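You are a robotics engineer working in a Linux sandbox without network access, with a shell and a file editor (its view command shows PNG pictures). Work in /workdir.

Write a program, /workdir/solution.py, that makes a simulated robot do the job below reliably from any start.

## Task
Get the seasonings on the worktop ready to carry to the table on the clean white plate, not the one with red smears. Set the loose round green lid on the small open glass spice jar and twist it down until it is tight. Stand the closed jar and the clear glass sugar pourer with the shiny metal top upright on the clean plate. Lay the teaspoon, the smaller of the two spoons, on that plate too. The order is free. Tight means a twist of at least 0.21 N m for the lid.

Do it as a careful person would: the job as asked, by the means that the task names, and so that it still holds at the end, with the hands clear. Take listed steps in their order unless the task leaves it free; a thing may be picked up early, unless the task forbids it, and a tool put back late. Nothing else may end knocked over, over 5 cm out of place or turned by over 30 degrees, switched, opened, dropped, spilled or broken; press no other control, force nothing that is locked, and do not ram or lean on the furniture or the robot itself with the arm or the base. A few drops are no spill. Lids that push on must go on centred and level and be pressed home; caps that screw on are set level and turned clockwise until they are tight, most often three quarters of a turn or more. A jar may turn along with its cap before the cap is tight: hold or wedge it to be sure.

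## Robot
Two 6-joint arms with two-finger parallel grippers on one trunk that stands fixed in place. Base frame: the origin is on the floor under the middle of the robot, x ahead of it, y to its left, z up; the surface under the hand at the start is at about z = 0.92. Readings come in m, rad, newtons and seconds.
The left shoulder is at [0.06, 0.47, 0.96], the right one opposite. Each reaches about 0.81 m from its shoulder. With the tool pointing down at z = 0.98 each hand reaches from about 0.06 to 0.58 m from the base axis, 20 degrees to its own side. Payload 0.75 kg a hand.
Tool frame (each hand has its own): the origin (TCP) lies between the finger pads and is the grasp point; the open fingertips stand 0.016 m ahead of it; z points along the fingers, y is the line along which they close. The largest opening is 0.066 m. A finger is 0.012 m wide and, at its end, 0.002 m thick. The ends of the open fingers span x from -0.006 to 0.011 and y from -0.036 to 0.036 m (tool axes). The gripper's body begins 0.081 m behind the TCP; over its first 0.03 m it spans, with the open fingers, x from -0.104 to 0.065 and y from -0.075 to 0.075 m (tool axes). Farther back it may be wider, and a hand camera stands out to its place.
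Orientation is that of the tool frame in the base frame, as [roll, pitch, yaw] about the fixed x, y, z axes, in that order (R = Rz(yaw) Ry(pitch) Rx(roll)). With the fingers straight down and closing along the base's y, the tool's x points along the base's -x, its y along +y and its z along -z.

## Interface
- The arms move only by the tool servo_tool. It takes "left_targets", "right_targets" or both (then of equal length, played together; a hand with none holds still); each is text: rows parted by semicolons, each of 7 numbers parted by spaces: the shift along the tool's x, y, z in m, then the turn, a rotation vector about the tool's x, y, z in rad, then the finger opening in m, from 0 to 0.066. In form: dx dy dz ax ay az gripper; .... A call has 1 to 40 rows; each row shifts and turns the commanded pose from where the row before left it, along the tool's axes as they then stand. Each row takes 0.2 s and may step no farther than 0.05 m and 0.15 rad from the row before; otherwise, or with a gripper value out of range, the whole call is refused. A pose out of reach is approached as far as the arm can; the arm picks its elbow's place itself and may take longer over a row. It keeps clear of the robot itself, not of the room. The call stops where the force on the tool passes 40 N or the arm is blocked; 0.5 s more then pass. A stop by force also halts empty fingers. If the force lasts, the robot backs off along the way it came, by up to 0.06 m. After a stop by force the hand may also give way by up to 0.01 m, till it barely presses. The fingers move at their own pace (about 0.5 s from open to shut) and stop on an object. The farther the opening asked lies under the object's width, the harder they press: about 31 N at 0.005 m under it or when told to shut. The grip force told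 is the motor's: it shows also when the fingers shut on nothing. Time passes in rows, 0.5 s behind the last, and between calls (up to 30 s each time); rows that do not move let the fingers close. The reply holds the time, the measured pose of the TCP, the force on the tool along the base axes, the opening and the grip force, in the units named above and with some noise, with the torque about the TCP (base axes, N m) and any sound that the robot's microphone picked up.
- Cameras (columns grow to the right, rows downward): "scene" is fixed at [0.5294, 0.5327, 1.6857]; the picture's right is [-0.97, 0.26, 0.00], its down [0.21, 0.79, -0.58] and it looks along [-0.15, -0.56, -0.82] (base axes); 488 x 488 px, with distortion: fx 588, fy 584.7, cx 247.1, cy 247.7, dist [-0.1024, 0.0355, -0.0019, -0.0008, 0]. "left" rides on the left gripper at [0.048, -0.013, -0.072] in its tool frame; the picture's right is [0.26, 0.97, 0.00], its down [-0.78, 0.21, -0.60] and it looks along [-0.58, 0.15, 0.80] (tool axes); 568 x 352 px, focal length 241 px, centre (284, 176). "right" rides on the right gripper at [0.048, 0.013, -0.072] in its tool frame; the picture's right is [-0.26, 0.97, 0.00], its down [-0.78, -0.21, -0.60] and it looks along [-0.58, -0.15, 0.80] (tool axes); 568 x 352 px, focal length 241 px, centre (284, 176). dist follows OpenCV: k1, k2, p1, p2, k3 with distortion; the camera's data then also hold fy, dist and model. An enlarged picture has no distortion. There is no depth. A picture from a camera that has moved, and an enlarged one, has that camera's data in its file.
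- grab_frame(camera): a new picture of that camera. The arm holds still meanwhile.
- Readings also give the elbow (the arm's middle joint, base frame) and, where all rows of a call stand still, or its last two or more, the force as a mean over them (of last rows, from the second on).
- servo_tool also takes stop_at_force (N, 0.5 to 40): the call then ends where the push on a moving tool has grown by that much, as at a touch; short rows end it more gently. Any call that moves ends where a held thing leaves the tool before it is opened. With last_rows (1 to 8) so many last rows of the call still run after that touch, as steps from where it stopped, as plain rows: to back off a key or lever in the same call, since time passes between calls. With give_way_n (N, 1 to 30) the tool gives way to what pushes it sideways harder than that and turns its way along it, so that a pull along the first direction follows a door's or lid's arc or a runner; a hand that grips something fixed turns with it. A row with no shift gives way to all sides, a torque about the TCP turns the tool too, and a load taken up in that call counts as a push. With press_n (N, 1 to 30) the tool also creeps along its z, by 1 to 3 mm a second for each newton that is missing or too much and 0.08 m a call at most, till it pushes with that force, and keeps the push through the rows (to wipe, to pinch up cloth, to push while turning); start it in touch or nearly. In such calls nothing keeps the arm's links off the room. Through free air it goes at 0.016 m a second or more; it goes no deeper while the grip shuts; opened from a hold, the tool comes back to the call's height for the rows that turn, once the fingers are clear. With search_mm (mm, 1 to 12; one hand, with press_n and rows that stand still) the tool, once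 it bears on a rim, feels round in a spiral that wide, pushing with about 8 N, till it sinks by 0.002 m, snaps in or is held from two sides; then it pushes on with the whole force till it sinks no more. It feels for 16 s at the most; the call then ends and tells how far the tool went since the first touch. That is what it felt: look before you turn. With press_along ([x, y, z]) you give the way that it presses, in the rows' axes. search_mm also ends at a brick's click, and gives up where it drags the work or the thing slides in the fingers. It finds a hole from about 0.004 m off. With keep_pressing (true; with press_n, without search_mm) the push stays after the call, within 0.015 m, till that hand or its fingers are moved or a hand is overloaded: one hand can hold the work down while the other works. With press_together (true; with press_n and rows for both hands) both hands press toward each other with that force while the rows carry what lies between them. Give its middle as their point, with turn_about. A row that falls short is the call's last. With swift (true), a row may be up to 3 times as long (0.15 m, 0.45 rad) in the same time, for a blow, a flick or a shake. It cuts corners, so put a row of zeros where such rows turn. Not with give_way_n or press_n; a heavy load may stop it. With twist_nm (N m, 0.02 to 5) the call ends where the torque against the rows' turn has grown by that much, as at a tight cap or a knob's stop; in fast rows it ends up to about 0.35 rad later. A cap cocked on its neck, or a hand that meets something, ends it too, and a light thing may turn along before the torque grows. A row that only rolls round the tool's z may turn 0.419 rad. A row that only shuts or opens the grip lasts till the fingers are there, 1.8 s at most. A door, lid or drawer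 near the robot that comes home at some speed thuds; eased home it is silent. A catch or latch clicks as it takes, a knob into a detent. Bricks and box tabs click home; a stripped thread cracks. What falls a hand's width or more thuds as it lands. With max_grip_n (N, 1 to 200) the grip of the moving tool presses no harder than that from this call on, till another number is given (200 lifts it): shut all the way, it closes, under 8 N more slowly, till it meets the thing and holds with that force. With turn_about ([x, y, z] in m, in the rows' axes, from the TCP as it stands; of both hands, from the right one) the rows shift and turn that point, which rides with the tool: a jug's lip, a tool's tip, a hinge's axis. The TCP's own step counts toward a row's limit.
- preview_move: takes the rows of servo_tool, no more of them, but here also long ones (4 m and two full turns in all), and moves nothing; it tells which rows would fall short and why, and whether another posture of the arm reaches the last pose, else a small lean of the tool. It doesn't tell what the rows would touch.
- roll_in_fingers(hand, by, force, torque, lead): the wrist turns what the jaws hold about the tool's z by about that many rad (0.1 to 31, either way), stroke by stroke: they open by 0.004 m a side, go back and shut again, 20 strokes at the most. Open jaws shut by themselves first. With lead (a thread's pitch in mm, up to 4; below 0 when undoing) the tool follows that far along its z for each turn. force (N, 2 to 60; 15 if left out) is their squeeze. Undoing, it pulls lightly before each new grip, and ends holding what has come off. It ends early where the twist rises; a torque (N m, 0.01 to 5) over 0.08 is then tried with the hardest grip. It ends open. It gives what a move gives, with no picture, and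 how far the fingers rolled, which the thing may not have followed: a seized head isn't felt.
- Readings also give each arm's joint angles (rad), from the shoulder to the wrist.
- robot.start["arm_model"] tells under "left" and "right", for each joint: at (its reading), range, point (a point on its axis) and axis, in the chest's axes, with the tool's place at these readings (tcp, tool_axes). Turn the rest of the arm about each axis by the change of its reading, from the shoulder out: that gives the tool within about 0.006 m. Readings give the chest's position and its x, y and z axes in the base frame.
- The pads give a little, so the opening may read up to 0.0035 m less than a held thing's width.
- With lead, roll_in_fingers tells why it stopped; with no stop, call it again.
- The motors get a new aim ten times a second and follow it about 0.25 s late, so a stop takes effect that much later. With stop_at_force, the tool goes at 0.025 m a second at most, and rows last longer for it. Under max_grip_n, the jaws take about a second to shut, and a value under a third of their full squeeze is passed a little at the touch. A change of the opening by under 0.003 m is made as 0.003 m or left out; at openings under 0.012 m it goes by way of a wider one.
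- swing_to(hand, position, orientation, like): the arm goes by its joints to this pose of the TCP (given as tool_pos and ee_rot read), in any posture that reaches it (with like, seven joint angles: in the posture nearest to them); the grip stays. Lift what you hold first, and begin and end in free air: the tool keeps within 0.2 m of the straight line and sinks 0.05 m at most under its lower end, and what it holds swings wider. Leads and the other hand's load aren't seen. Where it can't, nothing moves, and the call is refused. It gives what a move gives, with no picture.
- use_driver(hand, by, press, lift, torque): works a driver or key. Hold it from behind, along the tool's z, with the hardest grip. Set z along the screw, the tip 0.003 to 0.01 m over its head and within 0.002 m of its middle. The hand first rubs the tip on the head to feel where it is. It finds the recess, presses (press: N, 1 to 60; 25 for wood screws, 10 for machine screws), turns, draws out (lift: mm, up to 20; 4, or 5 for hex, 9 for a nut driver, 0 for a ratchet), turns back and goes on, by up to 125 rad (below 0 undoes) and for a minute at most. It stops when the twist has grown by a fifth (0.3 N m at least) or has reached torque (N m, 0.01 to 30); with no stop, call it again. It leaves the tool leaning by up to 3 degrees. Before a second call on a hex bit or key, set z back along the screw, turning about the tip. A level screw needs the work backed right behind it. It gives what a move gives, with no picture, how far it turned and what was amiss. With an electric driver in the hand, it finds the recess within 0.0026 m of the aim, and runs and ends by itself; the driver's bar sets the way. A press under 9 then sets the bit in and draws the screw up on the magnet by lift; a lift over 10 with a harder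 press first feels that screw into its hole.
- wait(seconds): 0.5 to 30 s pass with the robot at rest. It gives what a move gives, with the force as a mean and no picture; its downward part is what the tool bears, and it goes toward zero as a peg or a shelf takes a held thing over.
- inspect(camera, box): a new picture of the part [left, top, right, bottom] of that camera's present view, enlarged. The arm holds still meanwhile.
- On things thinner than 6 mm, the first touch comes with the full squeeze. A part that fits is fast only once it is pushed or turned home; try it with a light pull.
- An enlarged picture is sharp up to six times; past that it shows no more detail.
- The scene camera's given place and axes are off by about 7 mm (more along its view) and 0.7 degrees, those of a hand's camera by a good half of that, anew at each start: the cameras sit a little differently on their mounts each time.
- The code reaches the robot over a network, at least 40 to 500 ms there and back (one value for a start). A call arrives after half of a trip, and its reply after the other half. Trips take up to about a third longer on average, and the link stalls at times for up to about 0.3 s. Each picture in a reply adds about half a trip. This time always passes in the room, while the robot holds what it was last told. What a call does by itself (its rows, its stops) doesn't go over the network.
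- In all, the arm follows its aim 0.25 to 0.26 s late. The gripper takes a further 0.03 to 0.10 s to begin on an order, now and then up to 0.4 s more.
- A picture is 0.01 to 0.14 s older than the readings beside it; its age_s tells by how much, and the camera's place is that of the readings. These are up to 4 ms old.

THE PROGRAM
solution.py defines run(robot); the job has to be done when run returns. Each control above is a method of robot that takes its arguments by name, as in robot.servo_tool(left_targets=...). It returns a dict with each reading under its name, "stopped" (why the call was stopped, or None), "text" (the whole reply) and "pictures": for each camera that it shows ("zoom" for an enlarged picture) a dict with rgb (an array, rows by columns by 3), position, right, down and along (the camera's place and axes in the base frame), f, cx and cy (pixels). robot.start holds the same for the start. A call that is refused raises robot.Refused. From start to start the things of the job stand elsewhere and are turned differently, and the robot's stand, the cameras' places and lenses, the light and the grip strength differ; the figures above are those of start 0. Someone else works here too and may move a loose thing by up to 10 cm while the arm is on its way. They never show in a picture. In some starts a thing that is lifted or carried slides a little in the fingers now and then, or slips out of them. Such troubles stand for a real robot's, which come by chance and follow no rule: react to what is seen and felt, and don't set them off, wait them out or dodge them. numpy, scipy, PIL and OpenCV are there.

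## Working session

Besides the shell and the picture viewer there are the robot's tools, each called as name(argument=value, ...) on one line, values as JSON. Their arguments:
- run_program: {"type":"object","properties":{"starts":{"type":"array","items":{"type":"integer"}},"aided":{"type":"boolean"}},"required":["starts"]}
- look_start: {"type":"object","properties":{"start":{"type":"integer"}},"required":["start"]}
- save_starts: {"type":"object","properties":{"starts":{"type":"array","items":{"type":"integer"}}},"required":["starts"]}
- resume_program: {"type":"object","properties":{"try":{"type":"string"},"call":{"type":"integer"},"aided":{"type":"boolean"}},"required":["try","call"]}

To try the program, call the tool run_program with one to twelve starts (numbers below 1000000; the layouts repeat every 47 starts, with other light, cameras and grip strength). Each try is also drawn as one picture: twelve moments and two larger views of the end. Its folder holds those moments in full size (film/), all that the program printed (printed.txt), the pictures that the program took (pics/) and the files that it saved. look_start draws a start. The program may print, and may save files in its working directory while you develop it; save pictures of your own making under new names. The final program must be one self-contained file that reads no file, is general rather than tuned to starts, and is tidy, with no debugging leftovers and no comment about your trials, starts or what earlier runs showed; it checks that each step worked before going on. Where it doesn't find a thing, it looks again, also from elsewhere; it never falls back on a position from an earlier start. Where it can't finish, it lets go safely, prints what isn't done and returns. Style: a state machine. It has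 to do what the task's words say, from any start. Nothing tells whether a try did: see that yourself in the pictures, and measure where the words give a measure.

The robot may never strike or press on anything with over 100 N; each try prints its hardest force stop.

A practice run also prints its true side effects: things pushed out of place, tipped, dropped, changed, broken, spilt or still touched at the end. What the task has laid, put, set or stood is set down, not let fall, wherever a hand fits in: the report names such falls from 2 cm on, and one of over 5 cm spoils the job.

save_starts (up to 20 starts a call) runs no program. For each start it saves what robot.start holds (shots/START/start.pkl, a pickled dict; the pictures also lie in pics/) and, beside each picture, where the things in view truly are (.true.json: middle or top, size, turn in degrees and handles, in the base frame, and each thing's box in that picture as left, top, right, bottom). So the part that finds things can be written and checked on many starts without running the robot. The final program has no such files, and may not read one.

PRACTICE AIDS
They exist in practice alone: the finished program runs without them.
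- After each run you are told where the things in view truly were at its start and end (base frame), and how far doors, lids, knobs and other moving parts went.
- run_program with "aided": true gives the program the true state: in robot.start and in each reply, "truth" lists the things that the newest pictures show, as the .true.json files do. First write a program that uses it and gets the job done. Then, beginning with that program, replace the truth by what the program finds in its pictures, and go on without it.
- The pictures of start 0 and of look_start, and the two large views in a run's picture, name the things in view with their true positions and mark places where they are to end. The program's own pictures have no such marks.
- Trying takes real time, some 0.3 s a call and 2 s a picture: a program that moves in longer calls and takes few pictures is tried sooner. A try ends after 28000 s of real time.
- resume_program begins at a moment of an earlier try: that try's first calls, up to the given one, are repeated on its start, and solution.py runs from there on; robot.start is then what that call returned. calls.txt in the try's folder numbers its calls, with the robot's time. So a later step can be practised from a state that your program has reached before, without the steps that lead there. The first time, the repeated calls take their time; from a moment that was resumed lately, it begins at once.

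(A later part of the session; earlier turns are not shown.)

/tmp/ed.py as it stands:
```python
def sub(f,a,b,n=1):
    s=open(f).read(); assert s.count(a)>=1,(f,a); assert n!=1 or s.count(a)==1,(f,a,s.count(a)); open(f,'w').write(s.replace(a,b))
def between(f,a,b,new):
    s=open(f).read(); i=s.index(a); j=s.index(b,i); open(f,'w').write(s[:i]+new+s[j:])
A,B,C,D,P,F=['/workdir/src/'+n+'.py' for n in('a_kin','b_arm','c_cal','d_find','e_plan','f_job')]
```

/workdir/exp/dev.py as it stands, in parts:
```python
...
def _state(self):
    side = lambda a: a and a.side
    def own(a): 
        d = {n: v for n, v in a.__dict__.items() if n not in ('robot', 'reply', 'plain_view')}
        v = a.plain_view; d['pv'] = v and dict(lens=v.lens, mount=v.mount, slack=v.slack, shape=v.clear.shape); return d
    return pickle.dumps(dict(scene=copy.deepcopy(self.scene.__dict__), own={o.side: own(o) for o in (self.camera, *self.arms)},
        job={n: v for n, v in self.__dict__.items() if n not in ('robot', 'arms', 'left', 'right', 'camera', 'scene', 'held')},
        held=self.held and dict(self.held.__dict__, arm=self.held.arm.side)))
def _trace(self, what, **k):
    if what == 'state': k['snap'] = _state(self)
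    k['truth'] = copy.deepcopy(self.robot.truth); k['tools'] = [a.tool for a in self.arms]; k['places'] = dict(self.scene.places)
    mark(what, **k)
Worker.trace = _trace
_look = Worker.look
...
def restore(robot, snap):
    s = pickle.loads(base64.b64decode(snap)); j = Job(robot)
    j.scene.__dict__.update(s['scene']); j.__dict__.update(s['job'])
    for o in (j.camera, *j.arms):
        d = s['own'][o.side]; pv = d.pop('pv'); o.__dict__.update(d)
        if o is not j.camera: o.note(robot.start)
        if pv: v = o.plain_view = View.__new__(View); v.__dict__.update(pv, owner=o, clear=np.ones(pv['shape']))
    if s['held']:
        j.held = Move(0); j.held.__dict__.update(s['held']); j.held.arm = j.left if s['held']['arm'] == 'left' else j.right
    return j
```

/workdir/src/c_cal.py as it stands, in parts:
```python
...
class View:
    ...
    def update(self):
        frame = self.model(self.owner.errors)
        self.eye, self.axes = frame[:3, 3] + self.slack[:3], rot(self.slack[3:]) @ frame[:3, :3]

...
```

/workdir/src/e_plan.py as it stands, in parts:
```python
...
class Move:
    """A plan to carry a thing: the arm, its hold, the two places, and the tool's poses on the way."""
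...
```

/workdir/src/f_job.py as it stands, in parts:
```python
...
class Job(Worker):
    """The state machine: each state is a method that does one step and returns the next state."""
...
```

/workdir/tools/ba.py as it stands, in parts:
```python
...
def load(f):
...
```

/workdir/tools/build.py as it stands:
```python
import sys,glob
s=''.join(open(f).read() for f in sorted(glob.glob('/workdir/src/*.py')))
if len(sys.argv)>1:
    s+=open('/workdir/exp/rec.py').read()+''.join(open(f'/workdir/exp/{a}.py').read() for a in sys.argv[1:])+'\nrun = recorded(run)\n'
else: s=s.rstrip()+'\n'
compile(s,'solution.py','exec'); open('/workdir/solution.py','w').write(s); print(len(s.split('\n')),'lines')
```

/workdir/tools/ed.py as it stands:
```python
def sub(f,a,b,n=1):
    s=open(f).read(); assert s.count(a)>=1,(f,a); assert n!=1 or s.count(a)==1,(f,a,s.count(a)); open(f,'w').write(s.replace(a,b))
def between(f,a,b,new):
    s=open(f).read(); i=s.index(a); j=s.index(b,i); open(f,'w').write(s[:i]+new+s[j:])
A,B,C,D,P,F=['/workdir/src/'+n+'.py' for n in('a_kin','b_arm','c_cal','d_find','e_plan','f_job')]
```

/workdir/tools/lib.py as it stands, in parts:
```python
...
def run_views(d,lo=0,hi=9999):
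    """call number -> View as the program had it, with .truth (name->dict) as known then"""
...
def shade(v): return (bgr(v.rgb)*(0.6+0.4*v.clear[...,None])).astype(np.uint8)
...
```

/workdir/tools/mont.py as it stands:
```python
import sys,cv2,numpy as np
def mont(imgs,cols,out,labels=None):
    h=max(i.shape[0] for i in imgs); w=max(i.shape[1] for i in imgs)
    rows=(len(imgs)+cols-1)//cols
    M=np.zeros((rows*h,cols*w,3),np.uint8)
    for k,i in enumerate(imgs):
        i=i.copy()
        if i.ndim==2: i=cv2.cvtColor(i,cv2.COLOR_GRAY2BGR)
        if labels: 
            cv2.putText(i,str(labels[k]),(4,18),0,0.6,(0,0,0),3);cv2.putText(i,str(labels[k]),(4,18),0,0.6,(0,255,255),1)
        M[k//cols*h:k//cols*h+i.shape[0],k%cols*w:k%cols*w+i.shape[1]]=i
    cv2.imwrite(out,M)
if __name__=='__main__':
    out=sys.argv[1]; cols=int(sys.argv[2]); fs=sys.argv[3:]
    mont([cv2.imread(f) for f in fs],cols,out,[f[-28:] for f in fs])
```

run_program(starts=[19,1,6,9,10,11], aided=true)

```text
start 19: the program ran to its end; ended at 209 s after 119 calls; force stops 0; side effects: spice jar is still touched; spice jar/cap is still touched; picture: runs/017_start19/film.png
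truly, at the start (base frame, m): teaspoon middle [0.302, -0.119, 0.927], turned 42.0 degrees; side plate middle [0.36, 0.193, 0.93], turned 18.0 degrees; spice jar middle [0.433, -0.08, 0.97], turned 19.0 degrees; sugar pourer middle [0.404, 0.009, 0.987], turned 14.0 degrees; lid middle [0.43, -0.25, 0.929], turned -90.0 degrees; dishwasher tablet middle [0.547, -0.242, 0.931], turned -86.0 degrees; coffee tin lid middle [0.605, -0.145, 0.988], turned -90.0 degrees; dishwasher tablet middle [0.546, -0.283, 0.931], turned -96.0 degrees; ground coffee tin middle [0.605, -0.145, 0.955], turned -90.0 degrees; tablet dish middle [0.565, -0.28, 0.934], turned -90.0 degrees; tumbler middle [0.555, 0.295, 0.966], turned -90.0 degrees; mug middle [0.598, 0.175, 0.967], turned 155.0 degrees; dishwasher tablet middle [0.585, -0.26, 0.931], turned -82.0 degrees; dishwasher tablet middle [0.582, -0.312, 0.931], turned -102.0 degrees
truly, at the end (base frame, m): teaspoon middle [0.318, 0.18, 0.937], turned 112.0 degrees; side plate middle [0.36, 0.193, 0.93], turned 18.0 degrees; spice jar middle [0.33, -0.151, 0.97], turned 23.0 degrees; sugar pourer middle [0.404, 0.009, 0.987], turned 14.0 degrees; lid middle [0.328, -0.153, 1.052], turned -119.0 degrees; dishwasher tablet middle [0.547, -0.242, 0.931], turned -86.0 degrees; dishwasher tablet middle [0.546, -0.283, 0.931], turned -96.0 degrees; coffee tin lid middle [0.605, -0.145, 0.988], turned -90.0 degrees; tablet dish middle [0.565, -0.28, 0.934], turned -90.0 degrees; ground coffee tin middle [0.605, -0.145, 0.955], turned -90.0 degrees; dishwasher tablet middle [0.585, -0.26, 0.931], turned -82.0 degrees; dishwasher tablet middle [0.582, -0.312, 0.931], turned -102.0 degrees; kettle switch middle [0.693, -0.143, 0.958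], turned to 0.0 degrees (shut 0.0, open 14.0); top drawer middle [0.514, 0.043, 0.724], slid to 0.0 (shut 0.0, open 0.585); left hot plate heat dial middle [0.643, -0.39, 0.963], turned to 210.0 degrees (shut 210.0, open 0.0); mug middle [0.598, 0.175, 0.967], turned 155.0 degrees
truly, parts that move: kitchen scale tare button slides from 0 (shut) to 2 (open) mm: -0 at the start, -0 to -0 on the way, -0 at the end; kettle lid turns from 0 (shut) to 82 (open) degrees: -0 at the start, -0 to -0 on the way, -0 at the end; kettle switch turns from 0 (shut) to 14 (open) degrees: 0 at the start, 0 to 0 on the way, 0 at the end; top drawer slides from 0 (shut) to 585 (open) mm: 0 at the start, 0 to 0 on the way, 0 at the end; left hot plate heat dial turns from 210 (shut) to 0 (open) degrees: 210 at the start, 210 to 210 on the way, 210 at the end; second drawer slides from 0 (shut) to 585 (open) mm: 0 at the start, 0 to 0 on the way, 0 at the end; store cupboard drawer slides from 0 (shut) to 585 (open) mm: 0 at the start, 0 to 0 on the way, 0 at the end
at == 'state': k['snap'] = _state(self)
                                    ~~~~~~^^^^^^
  File "solution.py", line 1640, in _state
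    return pickle.dumps(dict(scene=copy.deepcopy(self.scene.__dict__), own={o.side: own(o) for o in (self.camera, *self.arms)},
           ~~~~~~~~~~~~^^^^^^^^^^^^^^^^^^^^^^^^^^^^^^^^^^^^^^^^^^^^^^^^^^^^^^^^^^^^^^^^^^^^^^^^^^^^^^^^^^^^^^^^^^^^^^^^^^^^^^^^
        job={n: v for n, v in self.__dict__.items() if n not in ('robot', 'arms', 'left', 'right', 'camera', 'scene', 'held')},
        ^^^^^^^^^^^^^^^^^^^^^^^^^^^^^^^^^^^^^^^^^^^^^^^^^^^^^^^^^^^^^^^^^^^^^^^^^^^^^^^^^^^^^^^^^^^^^^^^^^^^^^^^^^^^^^^^^^^^^^^
        held=self.held and dict(self.held.__dict__, arm=self.held.arm.side)))
        ^^^^^^^^^^^^^^^^^^^^^^^^^^^^^^^^^^^^^^^^^^^^^^^^^^^^^^^^^^^^^^^^^^^^^
_pickle.PicklingError: Can't pickle <class '<run_path>.Move'>: import of module '<run_path>' failed

start 1: the program ran to its end; ended at 232 s after 117 calls; force stops 0; side effects: spice jar is still touched; spice jar/cap is still touched; picture: runs/017_start1/film.png
truly, at the start (base frame, m): teaspoon middle [0.423, -0.038, 0.927], turned 7.0 degrees; side plate middle [0.369, 0.21, 0.93], turned -153.0 degrees; spice jar middle [0.491, -0.134, 0.97], turned -125.0 degrees; sugar pourer middle [0.602, 0.049, 0.987], turned 172.0 degrees; lid middle [0.43, -0.25, 0.929], turned -90.0 degrees; coffee tin lid middle [0.605, -0.145, 0.988], turned -90.0 degrees; dishwasher tablet middle [0.547, -0.242, 0.931], turned -86.0 degrees; mug middle [0.598, 0.175, 0.967], turned 155.0 degrees; tumbler middle [0.555, 0.295, 0.966], turned -90.0 degrees; dishwasher tablet middle [0.546, -0.283, 0.931], turned -96.0 degrees; ground coffee tin middle [0.605, -0.145, 0.955], turned -90.0 degrees; tablet dish middle [0.565, -0.28, 0.934], turned -90.0 degrees; dishwasher tablet middle [0.585, -0.26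, 0.931], turned -82.0 degrees; dishwasher tablet middle [0.582, -0.312, 0.931], turned -102.0 degrees
truly, at the end (base frame, m): teaspoon middle [0.326, 0.227, 0.938], turned 68.0 degrees; side plate middle [0.369, 0.21, 0.93], turned -153.0 degrees; spice jar middle [0.38, -0.125, 0.97], turned -116.0 degrees; sugar pourer middle [0.602, 0.049, 0.987], turned 172.0 degrees; lid middle [0.38, -0.126, 1.047], turned -123.0 degrees; dishwasher tablet middle [0.547, -0.242, 0.931], turned -86.0 degrees; coffee tin lid middle [0.605, -0.145, 0.988], turned -90.0 degrees; ground coffee tin middle [0.605, -0.145, 0.955], turned -90.0 degrees; dishwasher tablet middle [0.546, -0.283, 0.931], turned -96.0 degrees; tablet dish middle [0.565, -0.28, 0.934], turned -90.0 degrees; dishwasher tablet middle [0.585, -0.26, 0.931], turned -82.0 degrees; dishwasher tablet middle [0.582, -0.312, 0.931], turned -102.0 degrees; kettle switch middle [0.693, -0.143, 0.958], turned to 0.0 degrees (shut 0.0, open 14.0); top drawer middle [0.514, 0.043, 0.724], slid to 0.0 (shut 0.0, open 0.585); mug middle [0.598, 0.175, 0.967], turned 155.0 degrees; left hot plate heat dial middle [0.643, -0.39, 0.963], turned to 210.0 degrees (shut 210.0, open 0.0)
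truly, parts that move: kitchen scale tare button slides from 0 (shut) to 2 (open) mm: -0 at the start, -0 to -0 on the way, -0 at the end; kettle lid turns from 0 (shut) to 82 (open) degrees: -0 at the start, -0 to -0 on the way, -0 at the end; kettle switch turns from 0 (shut) to 14 (open) degrees: 0 at the start, 0 to 0 on the way, 0 at the end; top drawer slides from 0 (shut) to 585 (open) mm: 0 at the start, 0 to 0 on the way, 0 at the end; left hot plate heat dial turns from 210 (shut) to 0 (open) degrees: 210 at the start, 210 to 210 on the way, 210 at the end; store cupboard drawer slides from 0 (shut) to 585 (open) mm: 0 at the start, 0 to 0 on the way, 0 at the end
at == 'state': k['snap'] = _state(self)
                                    ~~~~~~^^^^^^
  File "solution.py", line 1640, in _state
    return pickle.dumps(dict(scene=copy.deepcopy(self.scene.__dict__), own={o.side: own(o) for o in (self.camera, *self.arms)},
           ~~~~~~~~~~~~^^^^^^^^^^^^^^^^^^^^^^^^^^^^^^^^^^^^^^^^^^^^^^^^^^^^^^^^^^^^^^^^^^^^^^^^^^^^^^^^^^^^^^^^^^^^^^^^^^^^^^^^
        job={n: v for n, v in self.__dict__.items() if n not in ('robot', 'arms', 'left', 'right', 'camera', 'scene', 'held')},
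        ^^^^^^^^^^^^^^^^^^^^^^^^^^^^^^^^^^^^^^^^^^^^^^^^^^^^^^^^^^^^^^^^^^^^^^^^^^^^^^^^^^^^^^^^^^^^^^^^^^^^^^^^^^^^^^^^^^^^^^^
        held=self.held and dict(self.held.__dict__, arm=self.held.arm.side)))
        ^^^^^^^^^^^^^^^^^^^^^^^^^^^^^^^^^^^^^^^^^^^^^^^^^^^^^^^^^^^^^^^^^^^^^
_pickle.PicklingError: Can't pickle <class '<run_path>.Move'>: import of module '<run_path>' failed

start 6: the program ran to its end; ended at 257 s after 153 calls; force stops 0; side effects: spice jar is still touched; spice jar/cap is still touched; picture: runs/017_start6/film.png
truly, at the start (base frame, m): teaspoon middle [0.396, -0.045, 0.927], turned 29.0 degrees; side plate middle [0.378, 0.191, 0.93], turned -176.0 degrees; spice jar middle [0.496, -0.133, 0.97], turned -101.0 degrees; sugar pourer middle [0.541, 0.03, 0.987], turned -100.0 degrees; lid middle [0.43, -0.25, 0.929], turned -90.0 degrees; dishwasher tablet middle [0.547, -0.242, 0.931], turned -86.0 degrees; coffee tin lid middle [0.605, -0.145, 0.988], turned -90.0 degrees; dishwasher tablet middle [0.546, -0.283, 0.931], turned -96.0 degrees; tumbler middle [0.555, 0.295, 0.966], turned -90.0 degrees; ground coffee tin middle [0.605, -0.145, 0.955], turned -90.0 degrees; mug middle [0.598, 0.175, 0.967], turned 155.0 degrees; tablet dish middle [0.565, -0.28, 0.934], turned -90.0 degrees; dishwasher tablet middle [0.585, -0.26, 0.931], turned -82.0 degrees; dishwasher tablet middle [0.582, -0.312, 0.931], turned -102.0 degrees
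truly, at the end (base frame, m): teaspoon middle [0.332, 0.182, 0.938], turned 102.0 degrees; side plate middle [0.378, 0.191, 0.93], turned -176.0 degrees; spice jar middle [0.379, -0.127, 0.97], turned -77.0 degrees; sugar pourer middle [0.541, 0.03, 0.987], turned -100.0 degrees; lid middle [0.377, -0.127, 1.047], turned 126.0 degrees; dishwasher tablet middle [0.547, -0.242, 0.931], turned -86.0 degrees; coffee tin lid middle [0.605, -0.145, 0.988], turned -90.0 degrees; ground coffee tin middle [0.605, -0.145, 0.955], turned -90.0 degrees; dishwasher tablet middle [0.546, -0.283, 0.931], turned -96.0 degrees; tablet dish middle [0.565, -0.28, 0.934], turned -90.0 degrees; dishwasher tablet middle [0.585, -0.26, 0.931], turned -82.0 degrees; dishwasher tablet middle [0.582, -0.312, 0.931], turned -102.0 degrees; kettle switch middle [0.693, -0.143, 0.958], turned to 0.0 degrees (shut 0.0, open 14.0); top drawer middle [0.514, 0.043, 0.724], slid to 0.0 (shut 0.0, open 0.585); mug middle [0.598, 0.175, 0.967], turned 155.0 degrees; left hot plate heat dial middle [0.643, -0.39, 0.963], turned to 210.0 degrees (shut 210.0, open 0.0)
truly, parts that move: kitchen scale tare button slides from 0 (shut) to 2 (open) mm: -0 at the start, -0 to -0 on the way, -0 at the end; kettle lid turns from 0 (shut) to 82 (open) degrees: -0 at the start, -0 to -0 on the way, -0 at the end; kettle switch turns from 0 (shut) to 14 (open) degrees: 0 at the start, 0 to 0 on the way, 0 at the end; top drawer slides from 0 (shut) to 585 (open) mm: 0 at the start, 0 to 0 on the way, 0 at the end; left hot plate heat dial turns from 210 (shut) to 0 (open) degrees: 210 at the start, 210 to 210 on the way, 210 at the end; second drawer slides from 0 (shut) to 585 (open) mm: 0 at the start, 0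 to 0 on the way, 0 at the end; store cupboard drawer slides from 0 (shut) to 585 (open) mm: 0 at the start, 0 to 0 on the way, 0 at the end
at == 'state': k['snap'] = _state(self)
                                    ~~~~~~^^^^^^
  File "solution.py", line 1640, in _state
    return pickle.dumps(dict(scene=copy.deepcopy(self.scene.__dict__), own={o.side: own(o) for o in (self.camera, *self.arms)},
           ~~~~~~~~~~~~^^^^^^^^^^^^^^^^^^^^^^^^^^^^^^^^^^^^^^^^^^^^^^^^^^^^^^^^^^^^^^^^^^^^^^^^^^^^^^^^^^^^^^^^^^^^^^^^^^^^^^^^
        job={n: v for n, v in self.__dict__.items() if n not in ('robot', 'arms', 'left', 'right', 'camera', 'scene', 'held')},
        ^^^^^^^^^^^^^^^^^^^^^^^^^^^^^^^^^^^^^^^^^^^^^^^^^^^^^^^^^^^^^^^^^^^^^^^^^^^^^^^^^^^^^^^^^^^^^^^^^^^^^^^^^^^^^^^^^^^^^^^
        held=self.held and dict(self.held.__dict__, arm=self.held.arm.side)))
        ^^^^^^^^^^^^^^^^^^^^^^^^^^^^^^^^^^^^^^^^^^^^^^^^^^^^^^^^^^^^^^^^^^^^^
_pickle.PicklingError: Can't pickle <class '<run_path>.Move'>: import of module '<run_path>' failed

start 9: the program ran to its end; ended at 237 s after 120 calls; force stops 0; side effects: spice jar is still touched; spice jar/cap is still touched; picture: runs/017_start9/film.png
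truly, at the start (base frame, m): teaspoon middle [0.306, 0.001, 0.927], turned 170.0 degrees; side plate middle [0.363, 0.243, 0.93], turned 10.0 degrees; spice jar middle [0.457, -0.106, 0.97], turned 57.0 degrees; sugar pourer middle [0.545, 0.032, 0.987], turned 107.0 degrees; lid middle [0.43, -0.2, 0.929], turned -90.0 degrees; dishwasher tablet middle [0.547, -0.192, 0.931], turned -86.0 degrees; tumbler middle [0.555, 0.345, 0.966], turned -90.0 degrees; coffee tin lid middle [0.605, -0.095, 0.988], turned -90.0 degrees; mug middle [0.598, 0.225, 0.967], turned 155.0 degrees; dishwasher tablet middle [0.546, -0.233, 0.931], turned -96.0 degrees; tablet dish middle [0.565, -0.23, 0.934], turned -90.0 degrees; ground coffee tin middle [0.605, -0.095, 0.955], turned -90.0 degrees; dishwasher tablet middle [0.585, -0.21, 0.931], turned -82.0 degrees; dishwasher tablet middle [0.582, -0.262, 0.931], turned -102.0 degrees; spoon middle [0.35, 0.6, 0.929], turned -90.0 degrees; espresso cup middle [0.605, 0.44, 0.948], turned -140.0 degrees
truly, at the end (base frame, m): teaspoon middle [0.322, 0.235, 0.937], turned 103.0 degrees; side plate middle [0.363, 0.243, 0.93], turned 10.0 degrees; spice jar middle [0.355, -0.102, 0.97], turned 66.0 degrees; sugar pourer middle [0.545, 0.032, 0.987], turned 107.0 degrees; lid middle [0.354, -0.101, 1.049], turned -123.0 degrees; dishwasher tablet middle [0.547, -0.192, 0.931], turned -86.0 degrees; dishwasher tablet middle [0.546, -0.233, 0.931], turned -96.0 degrees; coffee tin lid middle [0.605, -0.095, 0.988], turned -90.0 degrees; ground coffee tin middle [0.605, -0.095, 0.955], turned -90.0 degrees; tablet dish middle [0.565, -0.23, 0.934], turned -90.0 degrees; dishwasher tablet middle [0.585, -0.21, 0.931], turned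 -82.0 degrees; dishwasher tablet middle [0.582, -0.262, 0.931], turned -102.0 degrees; kettle switch middle [0.693, -0.093, 0.958], turned to 0.0 degrees (shut 0.0, open 14.0); left hot plate heat dial middle [0.643, -0.34, 0.963], turned to 210.0 degrees (shut 210.0, open 0.0); mug middle [0.598, 0.225, 0.967], turned 155.0 degrees; kitchen scale tare button middle [0.699, 0.13, 0.939], slid to -0.0 (shut 0.0, open 0.002)
truly, parts that move: kitchen scale tare button slides from 0 (shut) to 2 (open) mm: -0 at the start, -0 to -0 on the way, -0 at the end; top drawer slides from 0 (shut) to 585 (open) mm: 0 at the start, 0 to 0 on the way, 0 at the end; kettle switch turns from 0 (shut) to 14 (open) degrees: 0 at the start, 0 to 0 on the way, 0 at the end; kettle lid turns from 0 (shut) to 82 (open) degrees: -0 at the start, -0 to -0 on the way, -0 at the end; left hot plate heat dial turns from 210 (shut) to 0 (open) degrees: 210 at the start, 210 to 210 on the way, 210 at the end; right hot plate heat dial turns from 210 (shut) to 0 (open) degrees: 210 at the start, 210 to 210 on the way, 210 at the end
at == 'state': k['snap'] = _state(self)
                                    ~~~~~~^^^^^^
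  File "solution.py", line 1640, in _state
    return pickle.dumps(dict(scene=copy.deepcopy(self.scene.__dict__), own={o.side: own(o) for o in (self.camera, *self.arms)},
           ~~~~~~~~~~~~^^^^^^^^^^^^^^^^^^^^^^^^^^^^^^^^^^^^^^^^^^^^^^^^^^^^^^^^^^^^^^^^^^^^^^^^^^^^^^^^^^^^^^^^^^^^^^^^^^^^^^^^
        job={n: v for n, v in self.__dict__.items() if n not in ('robot', 'arms', 'left', 'right', 'camera', 'scene', 'held')},
        ^^^^^^^^^^^^^^^^^^^^^^^^^^^^^^^^^^^^^^^^^^^^^^^^^^^^^^^^^^^^^^^^^^^^^^^^^^^^^^^^^^^^^^^^^^^^^^^^^^^^^^^^^^^^^^^^^^^^^^^
        held=self.held and dict(self.held.__dict__, arm=self.held.arm.side)))
        ^^^^^^^^^^^^^^^^^^^^^^^^^^^^^^^^^^^^^^^^^^^^^^^^^^^^^^^^^^^^^^^^^^^^^
_pickle.PicklingError: Can't pickle <class '<run_path>.Move'>: import of module '<run_path>' failed

start 10: the program ran to its end; ended at 215 s after 117 calls; force stops 0; side effects: spice jar is still touched; spice jar/cap is still touched; picture: runs/017_start10/film.png
truly, at the start (base frame, m): teaspoon middle [0.343, -0.026, 0.927], turned -37.0 degrees; side plate middle [0.341, 0.212, 0.93], turned 7.0 degrees; spice jar middle [0.5, -0.17, 0.97], turned -170.0 degrees; sugar pourer middle [0.573, -0.041, 0.987], turned 117.0 degrees; lid middle [0.43, -0.25, 0.929], turned -90.0 degrees; dishwasher tablet middle [0.547, -0.242, 0.931], turned -86.0 degrees; coffee tin lid middle [0.605, -0.145, 0.988], turned -90.0 degrees; dishwasher tablet middle [0.546, -0.283, 0.931], turned -96.0 degrees; mug middle [0.598, 0.175, 0.967], turned 155.0 degrees; ground coffee tin middle [0.605, -0.145, 0.955], turned -90.0 degrees; tumbler middle [0.555, 0.295, 0.966], turned -90.0 degrees; tablet dish middle [0.565, -0.28, 0.934], turned -90.0 degrees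; dishwasher tablet middle [0.585, -0.26, 0.931], turned -82.0 degrees; dishwasher tablet middle [0.582, -0.312, 0.931], turned -102.0 degrees
truly, at the end (base frame, m): teaspoon middle [0.297, 0.202, 0.937], turned 101.0 degrees; side plate middle [0.341, 0.212, 0.93], turned 7.0 degrees; spice jar middle [0.376, -0.126, 0.97], turned -157.0 degrees; sugar pourer middle [0.573, -0.041, 0.987], turned 117.0 degrees; lid middle [0.377, -0.125, 1.05], turned -122.0 degrees; dishwasher tablet middle [0.547, -0.242, 0.931], turned -86.0 degrees; coffee tin lid middle [0.605, -0.145, 0.988], turned -90.0 degrees; ground coffee tin middle [0.605, -0.145, 0.955], turned -90.0 degrees; dishwasher tablet middle [0.546, -0.283, 0.931], turned -96.0 degrees; tablet dish middle [0.565, -0.28, 0.934], turned -90.0 degrees; dishwasher tablet middle [0.585, -0.26, 0.931], turned -82.0 degrees; dishwasher tablet middle [0.582, -0.312, 0.931], turned -102.0 degrees; kettle switch middle [0.693, -0.143, 0.958], turned to 0.0 degrees (shut 0.0, open 14.0); top drawer middle [0.514, 0.043, 0.724], slid to 0.0 (shut 0.0, open 0.585); mug middle [0.598, 0.175, 0.967], turned 155.0 degrees; left hot plate heat dial middle [0.643, -0.39, 0.963], turned to 210.0 degrees (shut 210.0, open 0.0)
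truly, parts that move: kitchen scale tare button slides from 0 (shut) to 2 (open) mm: -0 at the start, -0 to -0 on the way, -0 at the end; kettle lid turns from 0 (shut) to 82 (open) degrees: -0 at the start, -0 to -0 on the way, -0 at the end; kettle switch turns from 0 (shut) to 14 (open) degrees: 0 at the start, 0 to 0 on the way, 0 at the end; top drawer slides from 0 (shut) to 585 (open) mm: 0 at the start, 0 to 0 on the way, 0 at the end; left hot plate heat dial turns from 210 (shut) to 0 (open) degrees: 210 at the start, 210 to 210 on the way, 210 at the end; store cupboard drawer slides from 0 (shut) to 585 (open) mm: 0 at the start, 0 to 0 on the way, 0 at the end
at == 'state': k['snap'] = _state(self)
                                    ~~~~~~^^^^^^
  File "solution.py", line 1640, in _state
    return pickle.dumps(dict(scene=copy.deepcopy(self.scene.__dict__), own={o.side: own(o) for o in (self.camera, *self.arms)},
           ~~~~~~~~~~~~^^^^^^^^^^^^^^^^^^^^^^^^^^^^^^^^^^^^^^^^^^^^^^^^^^^^^^^^^^^^^^^^^^^^^^^^^^^^^^^^^^^^^^^^^^^^^^^^^^^^^^^^
        job={n: v for n, v in self.__dict__.items() if n not in ('robot', 'arms', 'left', 'right', 'camera', 'scene', 'held')},
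        ^^^^^^^^^^^^^^^^^^^^^^^^^^^^^^^^^^^^^^^^^^^^^^^^^^^^^^^^^^^^^^^^^^^^^^^^^^^^^^^^^^^^^^^^^^^^^^^^^^^^^^^^^^^^^^^^^^^^^^^
        held=self.held and dict(self.held.__dict__, arm=self.held.arm.side)))
        ^^^^^^^^^^^^^^^^^^^^^^^^^^^^^^^^^^^^^^^^^^^^^^^^^^^^^^^^^^^^^^^^^^^^^
_pickle.PicklingError: Can't pickle <class '<run_path>.Move'>: import of module '<run_path>' failed

start 11: the program ran to its end; ended at 242 s after 118 calls; force stops 0; side effects: spice jar is still touched; spice jar/cap is still touched; picture: runs/017_start11/film.png
truly, at the start (base frame, m): teaspoon middle [0.322, -0.072, 0.927], turned 83.0 degrees; side plate middle [0.409, 0.17, 0.93], turned 14.0 degrees; spice jar middle [0.462, -0.122, 0.97], turned -152.0 degrees; sugar pourer middle [0.526, -0.017, 0.987], turned 6.0 degrees; lid middle [0.48, -0.3, 0.929], turned -90.0 degrees; tumbler middle [0.605, 0.245, 0.966], turned -90.0 degrees; coffee tin lid middle [0.655, -0.195, 0.988], turned -90.0 degrees; spoon middle [0.4, 0.5, 0.929], turned -90.0 degrees; dishwasher tablet middle [0.597, -0.292, 0.931], turned -86.0 degrees; mug middle [0.648, 0.125, 0.967], turned 155.0 degrees; ground coffee tin middle [0.655, -0.195, 0.955], turned -90.0 degrees; dishwasher tablet middle [0.596, -0.333, 0.931], turned -96.0 degrees
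truly, at the end (base frame, m): teaspoon middle [0.368, 0.162, 0.937], turned 102.0 degrees; side plate middle [0.409, 0.17, 0.93], turned 14.0 degrees; spice jar middle [0.403, -0.126, 0.97], turned -148.0 degrees; sugar pourer middle [0.526, -0.017, 0.987], turned 6.0 degrees; lid middle [0.402, -0.128, 1.046], turned -115.0 degrees; coffee tin lid middle [0.655, -0.195, 0.988], turned -90.0 degrees; dishwasher tablet middle [0.597, -0.292, 0.931], turned -86.0 degrees; ground coffee tin middle [0.655, -0.195, 0.955], turned -90.0 degrees; dishwasher tablet middle [0.596, -0.333, 0.931], turned -96.0 degrees; tablet dish middle [0.615, -0.33, 0.934], turned -90.0 degrees; dishwasher tablet middle [0.635, -0.31, 0.931], turned -82.0 degrees; dishwasher tablet middle [0.632, -0.362, 0.931], turned -102.0 degrees; kettle switch middle [0.743, -0.193, 0.958], turned to 0.0 degrees (shut 0.0, open 14.0); mug middle [0.648, 0.125, 0.967], turned 155.0 degrees; tumbler middle [0.605, 0.245, 0.966], turned -90.0 degrees; left hot plate heat dial middle [0.693, -0.44, 0.963], turned to 210.0 degrees (shut 210.0, open 0.0)
truly, parts that move: kitchen scale tare button slides from 0 (shut) to 2 (open) mm: -0 at the start, -0 to -0 on the way, -0 at the end; top drawer slides from 0 (shut) to 585 (open) mm: 0 at the start, 0 to 0 on the way, 0 at the end; kettle switch turns from 0 (shut) to 14 (open) degrees: 0 at the start, 0 to 0 on the way, 0 at the end; kettle lid turns from 0 (shut) to 82 (open) degrees: -0 at the start, -0 to -0 on the way, -0 at the end; left hot plate heat dial turns from 210 (shut) to 0 (open) degrees: 210 at the start, 210 to 210 on the way, 210 at the end; second drawer slides from 0 (shut) to 585 (open) mm: 0 at the start, 0 to 0 on the way, 0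 at the end
at == 'state': k['snap'] = _state(self)
                                    ~~~~~~^^^^^^
  File "solution.py", line 1640, in _state
    return pickle.dumps(dict(scene=copy.deepcopy(self.scene.__dict__), own={o.side: own(o) for o in (self.camera, *self.arms)},
           ~~~~~~~~~~~~^^^^^^^^^^^^^^^^^^^^^^^^^^^^^^^^^^^^^^^^^^^^^^^^^^^^^^^^^^^^^^^^^^^^^^^^^^^^^^^^^^^^^^^^^^^^^^^^^^^^^^^^
        job={n: v for n, v in self.__dict__.items() if n not in ('robot', 'arms', 'left', 'right', 'camera', 'scene', 'held')},
        ^^^^^^^^^^^^^^^^^^^^^^^^^^^^^^^^^^^^^^^^^^^^^^^^^^^^^^^^^^^^^^^^^^^^^^^^^^^^^^^^^^^^^^^^^^^^^^^^^^^^^^^^^^^^^^^^^^^^^^^
        held=self.held and dict(self.held.__dict__, arm=self.held.arm.side)))
        ^^^^^^^^^^^^^^^^^^^^^^^^^^^^^^^^^^^^^^^^^^^^^^^^^^^^^^^^^^^^^^^^^^^^^
_pickle.PicklingError: Can't pickle <class '<run_path>.Move'>: import of module '<run_path>' failed
```

```bash
cd /workdir; cat > /tmp/e3.py <<'E'
exec(open('/workdir/tools/ed.py').read())
f='/workdir/exp/dev.py'
sub(f,"'scene', 'held')},","'scene', 'held', 'lid_move')},\n        lid_move=self.lid_move and dict(self.lid_move.__dict__, arm='right'),")
sub(f,"    if what == 'state': k['snap'] = _state(self)\n","    if what == 'state':\n        try: k['snap'] = _state(self)\n        except Exception as e: k['snap_error'] = str(e)\n")
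sub(f,"    if s['held']:","    if s.get('lid_move'):\n        j.lid_move = Move(0); j.lid_move.__dict__.update(s['lid_move']); j.lid_move.arm = j.right\n    if s['held']:")
E
python3 /tmp/e3.py; cat tools/resume.py; python3 tools/tr.py runs/017_start19 | tail -8; python3 tools/sum.py runs/017*
```

```text
"""python3 tools/resume.py RUN STATE_CALL exp... : dev build that restores the job's state of that call (as SNAP / job)"""
import sys,subprocess,base64
exec(open('/workdir/tools/lib.py').read())
d,call=sys.argv[1],int(sys.argv[2])
M=[m for m in marks(d,'state') if m['call']<=call][-1]
print('state',M['state'],'at call',M['call'])
open('/workdir/exp/snap.py','w').write('SNAP = %r\nSTATE = %r\ndef run(robot):\n    restore(robot, SNAP).work(STATE)\n'%(base64.b64encode(M['snap']).decode(),M['state']))
subprocess.run(['python3','/workdir/tools/build.py','dev','snap']+sys.argv[3:])
98 176s again jar score=0.632 shift=[1.5 0.1 0. ] err=[0.1 0.6] z50 tilt 0
98 176s state ready_jar
98 176s state steady_jar
108 190s at grasp jar miss=[ 0.9  0.2 -0.3  0.  -0.1  0.2] err=[0.1 0.6]
109 192s shut jar width=41.0 miss=[ 0.7 -0.3 -0.   0.1 -0.1  0.1]
109 192s state take_lid
117 202s at grasp lid miss=[ 0.3 -0.1 -0.7 -0.  -0.  -0.1] err=[0.1 0. ]
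118 204s shut lid width=37.7 miss=[ 0.4  0.1 -1.3  0.1 -0.1 -0. ]
017_start1 spo:l5 jar:r1 | tilts [3, 0, 0, 0] lid-jar -41
017_start10 spo:l1 jar:r1 | tilts [16, 1, 0, 0] lid-jar -41
017_start11 spo:l2 jar:r1 | tilts [22, 0, 0, 0] lid-jar -39
017_start19 spo:r10 rolled jar:r2 | tilts [31, 1, 0, 0] lid-jar -41
017_start6 spo:r2 spo:l1 jar:r1 | tilts [5, 0, 0, 1] lid-jar -40
017_start9 spo:l1 jar:r1 | tilts [31, 1, 0, 0] lid-jar -41
```

```bash
cd /workdir; cat > exp/e9.py <<'E'
LEAST_TWIST = 6.0
_undo = Job.undo_lid
def _undo_once(self):
    global LEAST_TWIST
    LEAST_TWIST = 3.0
    return _undo(self)
Job.undo_lid = _undo_once
E
python3 tools/resume.py runs/017_start19 109 e9
```

```text
1680 lines
state take_lid at call 109
```

resume_program(try="runs/017_start19", call=109, aided=true)

```text
start 19: the program ran to its end; ended at 618 s after 333 calls; force stops 0; side effects: none; picture: runs/018_start19/film.png
truly, at the start (base frame, m): teaspoon middle [0.302, -0.119, 0.927], turned 42.0 degrees; side plate middle [0.36, 0.193, 0.93], turned 18.0 degrees; spice jar middle [0.433, -0.08, 0.97], turned 19.0 degrees; sugar pourer middle [0.404, 0.009, 0.987], turned 14.0 degrees; lid middle [0.43, -0.25, 0.929], turned -90.0 degrees; dishwasher tablet middle [0.547, -0.242, 0.931], turned -86.0 degrees; coffee tin lid middle [0.605, -0.145, 0.988], turned -90.0 degrees; dishwasher tablet middle [0.546, -0.283, 0.931], turned -96.0 degrees; ground coffee tin middle [0.605, -0.145, 0.955], turned -90.0 degrees; tablet dish middle [0.565, -0.28, 0.934], turned -90.0 degrees; tumbler middle [0.555, 0.295, 0.966], turned -90.0 degrees; mug middle [0.598, 0.175, 0.967], turned 155.0 degrees; dishwasher tablet middle [0.585, -0.26, 0.931],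 turned -82.0 degrees; dishwasher tablet middle [0.582, -0.312, 0.931], turned -102.0 degrees
truly, at the end (base frame, m): teaspoon middle [0.318, 0.18, 0.937], turned 112.0 degrees; side plate middle [0.36, 0.193, 0.93], turned 18.0 degrees; spice jar middle [0.363, 0.229, 0.976], turned 42.0 degrees; sugar pourer middle [0.374, 0.165, 0.994], turned 24.0 degrees; lid middle [0.363, 0.229, 1.021], turned 26.0 degrees; spoon middle [0.35, 0.55, 0.929], turned -90.0 degrees
truly, parts that move: kitchen scale tare button slides from 0 (shut) to 2 (open) mm: -0 at the start, -0 to -0 on the way, -0 at the end; kettle lid turns from 0 (shut) to 82 (open) degrees: -0 at the start, -0 to -0 on the way, -0 at the end; kettle switch turns from 0 (shut) to 14 (open) degrees: 0 at the start, 0 to 0 on the way, 0 at the end; top drawer slides from 0 (shut) to 585 (open) mm: 0 at the start, 0 to 0 on the way, 0 at the end; left hot plate heat dial turns from 210 (shut) to 0 (open) degrees: 210 at the start, 210 to 210 on the way, 210 at the end; second drawer slides from 0 (shut) to 585 (open) mm: 0 at the start, 0 to 0 on the way, 0 at the end; store cupboard drawer slides from 0 (shut) to 585 (open) mm: 0 at the start, 0 to 0 on the way, 0 at the end
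In twist_lid: the lid isn't where it should be.
```

```bash
cd /workdir; python3 tools/tr.py runs/018_start19 | cut -c1-170 | head -70
```

```text
0 0s state take_lid
     rv: jar 0.35/0.6
8 202s at grasp lid miss=[ 0.2  0.1 -0.1  0.2 -0.3  0. ] err=[ 0.5 -0.5]
9 204s shut lid width=37.7 miss=[ 0.6  0.1 -0.9  0.3 -0.5  0. ]
10 210s state seat_lid
13 211s lid lid score=0.718 shift=[-1.  0.  0.] floor=0.111 err=[-0.1 -0.1] z121 tilt 1
17 215s over lid miss=[-0.4 -0.3  0.1  0.1  0.2 -0. ]
18 servo_tool >> the right tool went since the first touch: [0.0018, 0.0008, -0.0021]
18 233s sought lid miss=[ 2.9  2.8 -6.7  2.1 -1.   0.7] sank=0.002 z108 tilt 2
20 236s state seat_lid
23 237s lid lid score=0.696 shift=[-2.  0.  0.] floor=0.114 err=[-0.5  0.4] z122 tilt 4
25 240s over lid miss=[-0.3  0.  -0.6 -0.2 -0.1  0.2]
26 servo_tool >> the right tool went since the first touch: [-0.0008, 0.0002, -0.0112] | stopped in row 5 (right hand): it sank and bears again, or is held from two sides
26 242s sought lid miss=[ -1.1   0.6 -14.4   0.6  -0.3   0.1] sank=0.011 z98 tilt 1
28 245s state twist_lid
31 246s lid lid score=0.708 shift=[1. 0. 0.] floor=0.086 err=[ 1.3 -0.1] z98 tilt 1
45 260s stroke lid torques=[9, 11, 10, 9, 9, 10, 10, 10, 6, 7] turned=1.843
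47 265s state twist_lid
50 266s lid lid score=0.714 shift=[-1.  1.  0.] floor=0.087 err=[-0.7  0.9] z96 tilt 0
63 279s stroke lid torques=[7, 7, 7, 5, 7, 9, 4, 9, 7, 13] turned=3.683
65 283s state twist_lid
68 284s lid lid score=0.701 shift=[0. 0. 0.] floor=0.085 err=[ 0.3 -0.1] z95 tilt 0
82 297s stroke lid torques=[10, 5, 7, 15, 33, 36, 42, 44, 47, 47] turned=4.748
82 297s state undo_lid
87 301s lid lid score=0.56 shift=[-1.  2.  0.] floor=0.085 err=[-0.7  0.9] z95 tilt 0
98 315s lid lid score=0.574 shift=[-1.  1.  0.] floor=0.085 err=[ 0.3 -2.1] z96 tilt 0
108 329s lid lid score=0.595 shift=[-1.  1.  0.] floor=0.085 err=[ 0.3 -2.1] z97 tilt 0
113 338s state seat_lid
116 339s lid lid score=0.678 shift=[-2.  0.  0.] floor=0.119 err=[0.2 1.1] z128 tilt 2
118 342s over lid miss=[-0.2 -0.2  0.2  0.3 -0.3  0.1]
119 servo_tool >> the right tool went since the first touch: [-0.0011, 0.001, -0.0016]
119 360s sought lid miss=[-1.   0.9 -6.4  1.3 -2.9 -1.3] sank=0.002 z108 tilt 5
120 362s state seat_lid
123 363s lid lid score=0.751 shift=[-3.  0.  0.] floor=0.101 err=[-1.2 -0.1] z111 tilt 9
130 370s over lid miss=[-0.1 -0.8 -2.  -0.5  0.3 -0.2]
131 servo_tool >> the right tool went since the first touch: [0.0034, 0.0033, -0.0023]
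131 389s sought lid miss=[  3.3   2.5 -17.7   0.1  -2.    0.1] sank=0.002 z98 tilt 3
133 392s state twist_lid
136 394s lid lid score=0.713 shift=[2. 1. 0.] floor=0.086 err=[-0.7  0.4] z98 tilt 1
152 410s stroke lid torques=[10, 9, 8, 4, 9, 9, 4, 5, 4, 9] turned=1.834
154 414s state twist_lid
157 416s lid lid score=0.084 shift=[-2.  1.  0.] floor=0.086 err=[19.3 10.4] z97 tilt 0
157 416s trouble 
157 416s state recover
169 438s state look_again
172 438s again plate score=0.799 shift=[-0.5  0.3  0. ] err=[-0.1 -0.2] z10 tilt 0
175 438s again jar score=0.702 shift=[-1.8 -1.4  0. ] err=[-0.5 -1. ] z50 tilt 0
178 438s again pourer score=0.755 shift=[-0.1  0.   0. ] err=[ 0.3 -0.6] z67 tilt 0
181 438s again spoon score=0.494 shift=[  0.6  -0.7 -12. ] err=[0.2 1.4] z17 tilt 31
181 438s state ready_jar
181 438s state steady_jar
191 454s at grasp jar miss=[ 0.5 -0.1  0.6 -0.1  0.2  0.1] err=[-0.5 -1. ]
192 456s shut jar width=41.3 miss=[ 0.3 -0.3  0.5 -0.1  0.1  0.1]
194 461s state twist_lid
197 463s lid lid score=0.703 shift=[2. 0. 0.] floor=0.085 err=[ 1.8 -1.3] z97 tilt 0
212 478s stroke lid torques=[7, 10, 5, 7, 7, 7, 10, 7, 9, 2] turned=3.673
214 483s state twist_lid
217 484s lid lid score=0.688 shift=[1. 0. 0.] floor=0.085 err=[ 0.8 -0.3] z96 tilt 0
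232 499s stroke lid torques=[13, 11, 8, 8, 6, 9, 8, 8, 7, 9] turned=5.516
234 504s state twist_lid
237 505s lid lid score=0.717 shift=[-1.  1.  0.] floor=0.087 err=[-1.2  0.7] z95 tilt 0
252 518s stroke lid torques=[12, 32, 29, 32, 32, 38, 40, 43, 48, 48] turned=6.134
258 531s state look_again
263 540s again jar score=0.705 shift=[-3.5  4.   0. ] err=[0.3 0.7] z50 tilt 0
263 540s state stand_jar
263 540s plan jar cost=2.705 left goal=[360. 231. -39.] p0.75
     rv: spo 0.27/0.6
275 556s at grasp jar miss=[-0.2 -0.4 -1.1  0.1  0.1 -0.1] err=[0.3 0.7]
276 557s shut jar width=41.8 miss=[ 0.2 -0.4 -0.9  0.3  0.3  0.2]
278 567s carried jar width=41.5 miss=[ 0.4 -0.8  2.9 -0.7 -0.7 -0.2]
```

```bash
cd /workdir; cat > /tmp/k1.py <<'E'
exec(open('/workdir/tools/lib.py').read())
d=sys.argv[1]; L=pickle.load(open(d+'/log.pkl','rb')); n=0
for a,k,r in L[1:]:
    if a=='mark': continue
    n+=1
    if int(sys.argv[2])<=n<=int(sys.argv[3]) and 'left_tool_pos' in r:
        T={t['name']:t for t in r.get('truth') or []}; j=T.get('spice jar')
        print(n,a[:5],'L',np.array(r['left_tool_pos'])*1e3,'w%.1f'%(r['left_gripper_width']*1e3),'R',np.array(r['right_tool_pos'])*1e3,'w%.1f'%(r['right_gripper_width']*1e3),'F',np.round(r['right_contact_force']),'q5 %.2f'%r['right_joint angles'][6],j and (j['centre'],j['tilt']),r['stopped'] or '')
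E
python3 /tmp/k1.py runs/018_start19 130 158; python3 - <<'E'
exec(open('/workdir/tools/lib.py').read())
V=run_views('runs/018_start19',134,157); K=[135,136,156,157]; mont([shade(V[k]) for k in K if k in V],2,'/tmp/a.png',K)
E
```

```text
130 servo L [ 312.2 -155.5  992.3] w39.8 R [ 329.3 -147.9 1044.6] w38.0 F [-0.  0. -9.] q5 0.86 ([0.326, -0.148, 0.97], 0) 
131 servo L [ 317.6 -153.4  992. ] w39.5 R [ 332.7 -144.5 1028.8] w38.0 F [ 3.  1. 27.] q5 0.87 ([0.33, -0.145, 0.971], 3) 
132 servo L [ 316.2 -153.8  992.1] w39.5 R [ 332.6 -144.8 1028.9] w54.0 F [-0.  0. -0.] q5 0.87 ([0.329, -0.146, 0.97], 2) 
133 servo L [ 316.  -153.9  992. ] w39.5 R [ 332.5 -140.7 1025.3] w54.0 F [-10. -14.  -8.] q5 0.86 ([0.329, -0.146, 0.97], 2) 
134 servo L [ 315.9 -153.9  992. ] w39.5 R [ 326.  -143.1 1022.1] w54.0 F [12. 15.  5.] q5 0.87 ([0.329, -0.146, 0.97], 1) 
137 servo L [ 315.9 -154.   992. ] w39.5 R [ 326.  -146.9 1026.5] w54.0 F [-0.  1. -8.] q5 0.87 ([0.329, -0.146, 0.97], 1) 
138 servo L [ 315.9 -154.   992. ] w39.5 R [ 326.9 -146.3 1032.6] w54.0 F [-1.  0. -7.] q5 0.87 ([0.329, -0.146, 0.97], 1) 
139 servo L [ 315.8 -154.   992. ] w39.5 R [ 330.5 -142.5 1029.5] w54.0 F [-6. -6. -1.] q5 0.88 ([0.329, -0.146, 0.97], 1) 
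140 servo L [ 315.8 -154.   992. ] w39.5 R [ 328.8 -145.5 1029.1] w54.0 F [-10. -13.  -8.] q5 0.88 ([0.329, -0.146, 0.97], 1) 
141 servo L [ 315.8 -154.   992. ] w39.5 R [ 329.  -145.7 1029.2] w37.7 F [-4. -7. -1.] q5 0.88 ([0.329, -0.146, 0.97], 1) 
142 servo L [ 316.6 -153.7  991.9] w39.5 R [ 329.5 -145.7 1029. ] w37.7 F [ 5.  5. 21.] q5 0.88 ([0.329, -0.145, 0.97], 1) 
143 servo L [ 316.7 -153.6  991.9] w39.5 R [ 329.5 -145.8 1029. ] w37.7 F [ 3.  2. 19.] q5 0.92 ([0.329, -0.145, 0.97], 1) 
144 servo L [ 316.7 -153.6  991.9] w39.5 R [ 329.6 -145.7 1028.8] w37.7 F [ 6.  6. 21.] q5 1.11 ([0.329, -0.145, 0.97], 1) 
145 servo L [ 316.7 -153.6  991.8] w39.5 R [ 329.5 -145.7 1028.5] w37.7 F [ 3.  3. 20.] q5 1.32 ([0.329, -0.145, 0.97], 1) 
146 servo L [ 316.6 -153.7  991.8] w39.5 R [ 329.7 -145.3 1028.5] w37.7 F [ 4.  3. 20.] q5 1.52 ([0.329, -0.145, 0.97], 1) 
147 servo L [ 316.5 -153.7  991.7] w39.5 R [ 329.6 -145.3 1028.3] w37.7 F [ 6.  6. 20.] q5 1.71 ([0.329, -0.145, 0.97], 1) 
148 servo L [ 316.4 -153.8  991.8] w39.5 R [ 329.6 -145.3 1028.2] w37.7 F [-4. -6. 10.] q5 1.92 ([0.329, -0.145, 0.97], 1) 
149 servo L [ 316.3 -153.8  991.7] w39.5 R [ 329.6 -145.2 1028.1] w37.7 F [-3. -6. 10.] q5 2.12 ([0.329, -0.145, 0.97], 1) 
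150 servo L [ 316.3 -153.8  991.7] w39.5 R [ 329.7 -145.4 1027.5] w37.7 F [-2. -6.  9.] q5 2.32 ([0.329, -0.145, 0.97], 1) 
151 servo L [ 316.2 -153.8  991.8] w39.5 R [ 329.8 -145.4 1027.4] w37.7 F [-2. -4.  8.] q5 2.52 ([0.329, -0.145, 0.97], 1) 
152 servo L [ 316.3 -153.8  991.8] w39.5 R [ 330.1 -145.4 1027.3] w37.7 F [ 0. -1. 13.] q5 2.71 ([0.329, -0.145, 0.97], 1) 
153 servo L [ 316.2 -153.8  991.8] w39.5 R [ 330.  -144.  1022.2] w53.7 F [ 1. -1.  4.] q5 2.72 ([0.329, -0.145, 0.97], 1) 
154 servo L [ 294.1 -162.3  991.7] w39.5 R [ 344.7 -154.4 1020.5] w53.2 F [ 9. -6.  3.] q5 0.89 ([0.308, -0.154, 0.97], 0) 
155 servo L [ 293.  -162.6  991.7] w39.5 R [ 343.5 -155.1 1020.9] w53.2 F [14. -3. -8.] q5 0.89 ([0.306, -0.154, 0.97], 0) 
158 swing L [ 294.5 -162.4  991.7] w39.5 R [ 344.5 -154.9 1020.4] w54.5 F [0. 1. 4.] q5 0.90 ([0.308, -0.154, 0.97], 0) 
```

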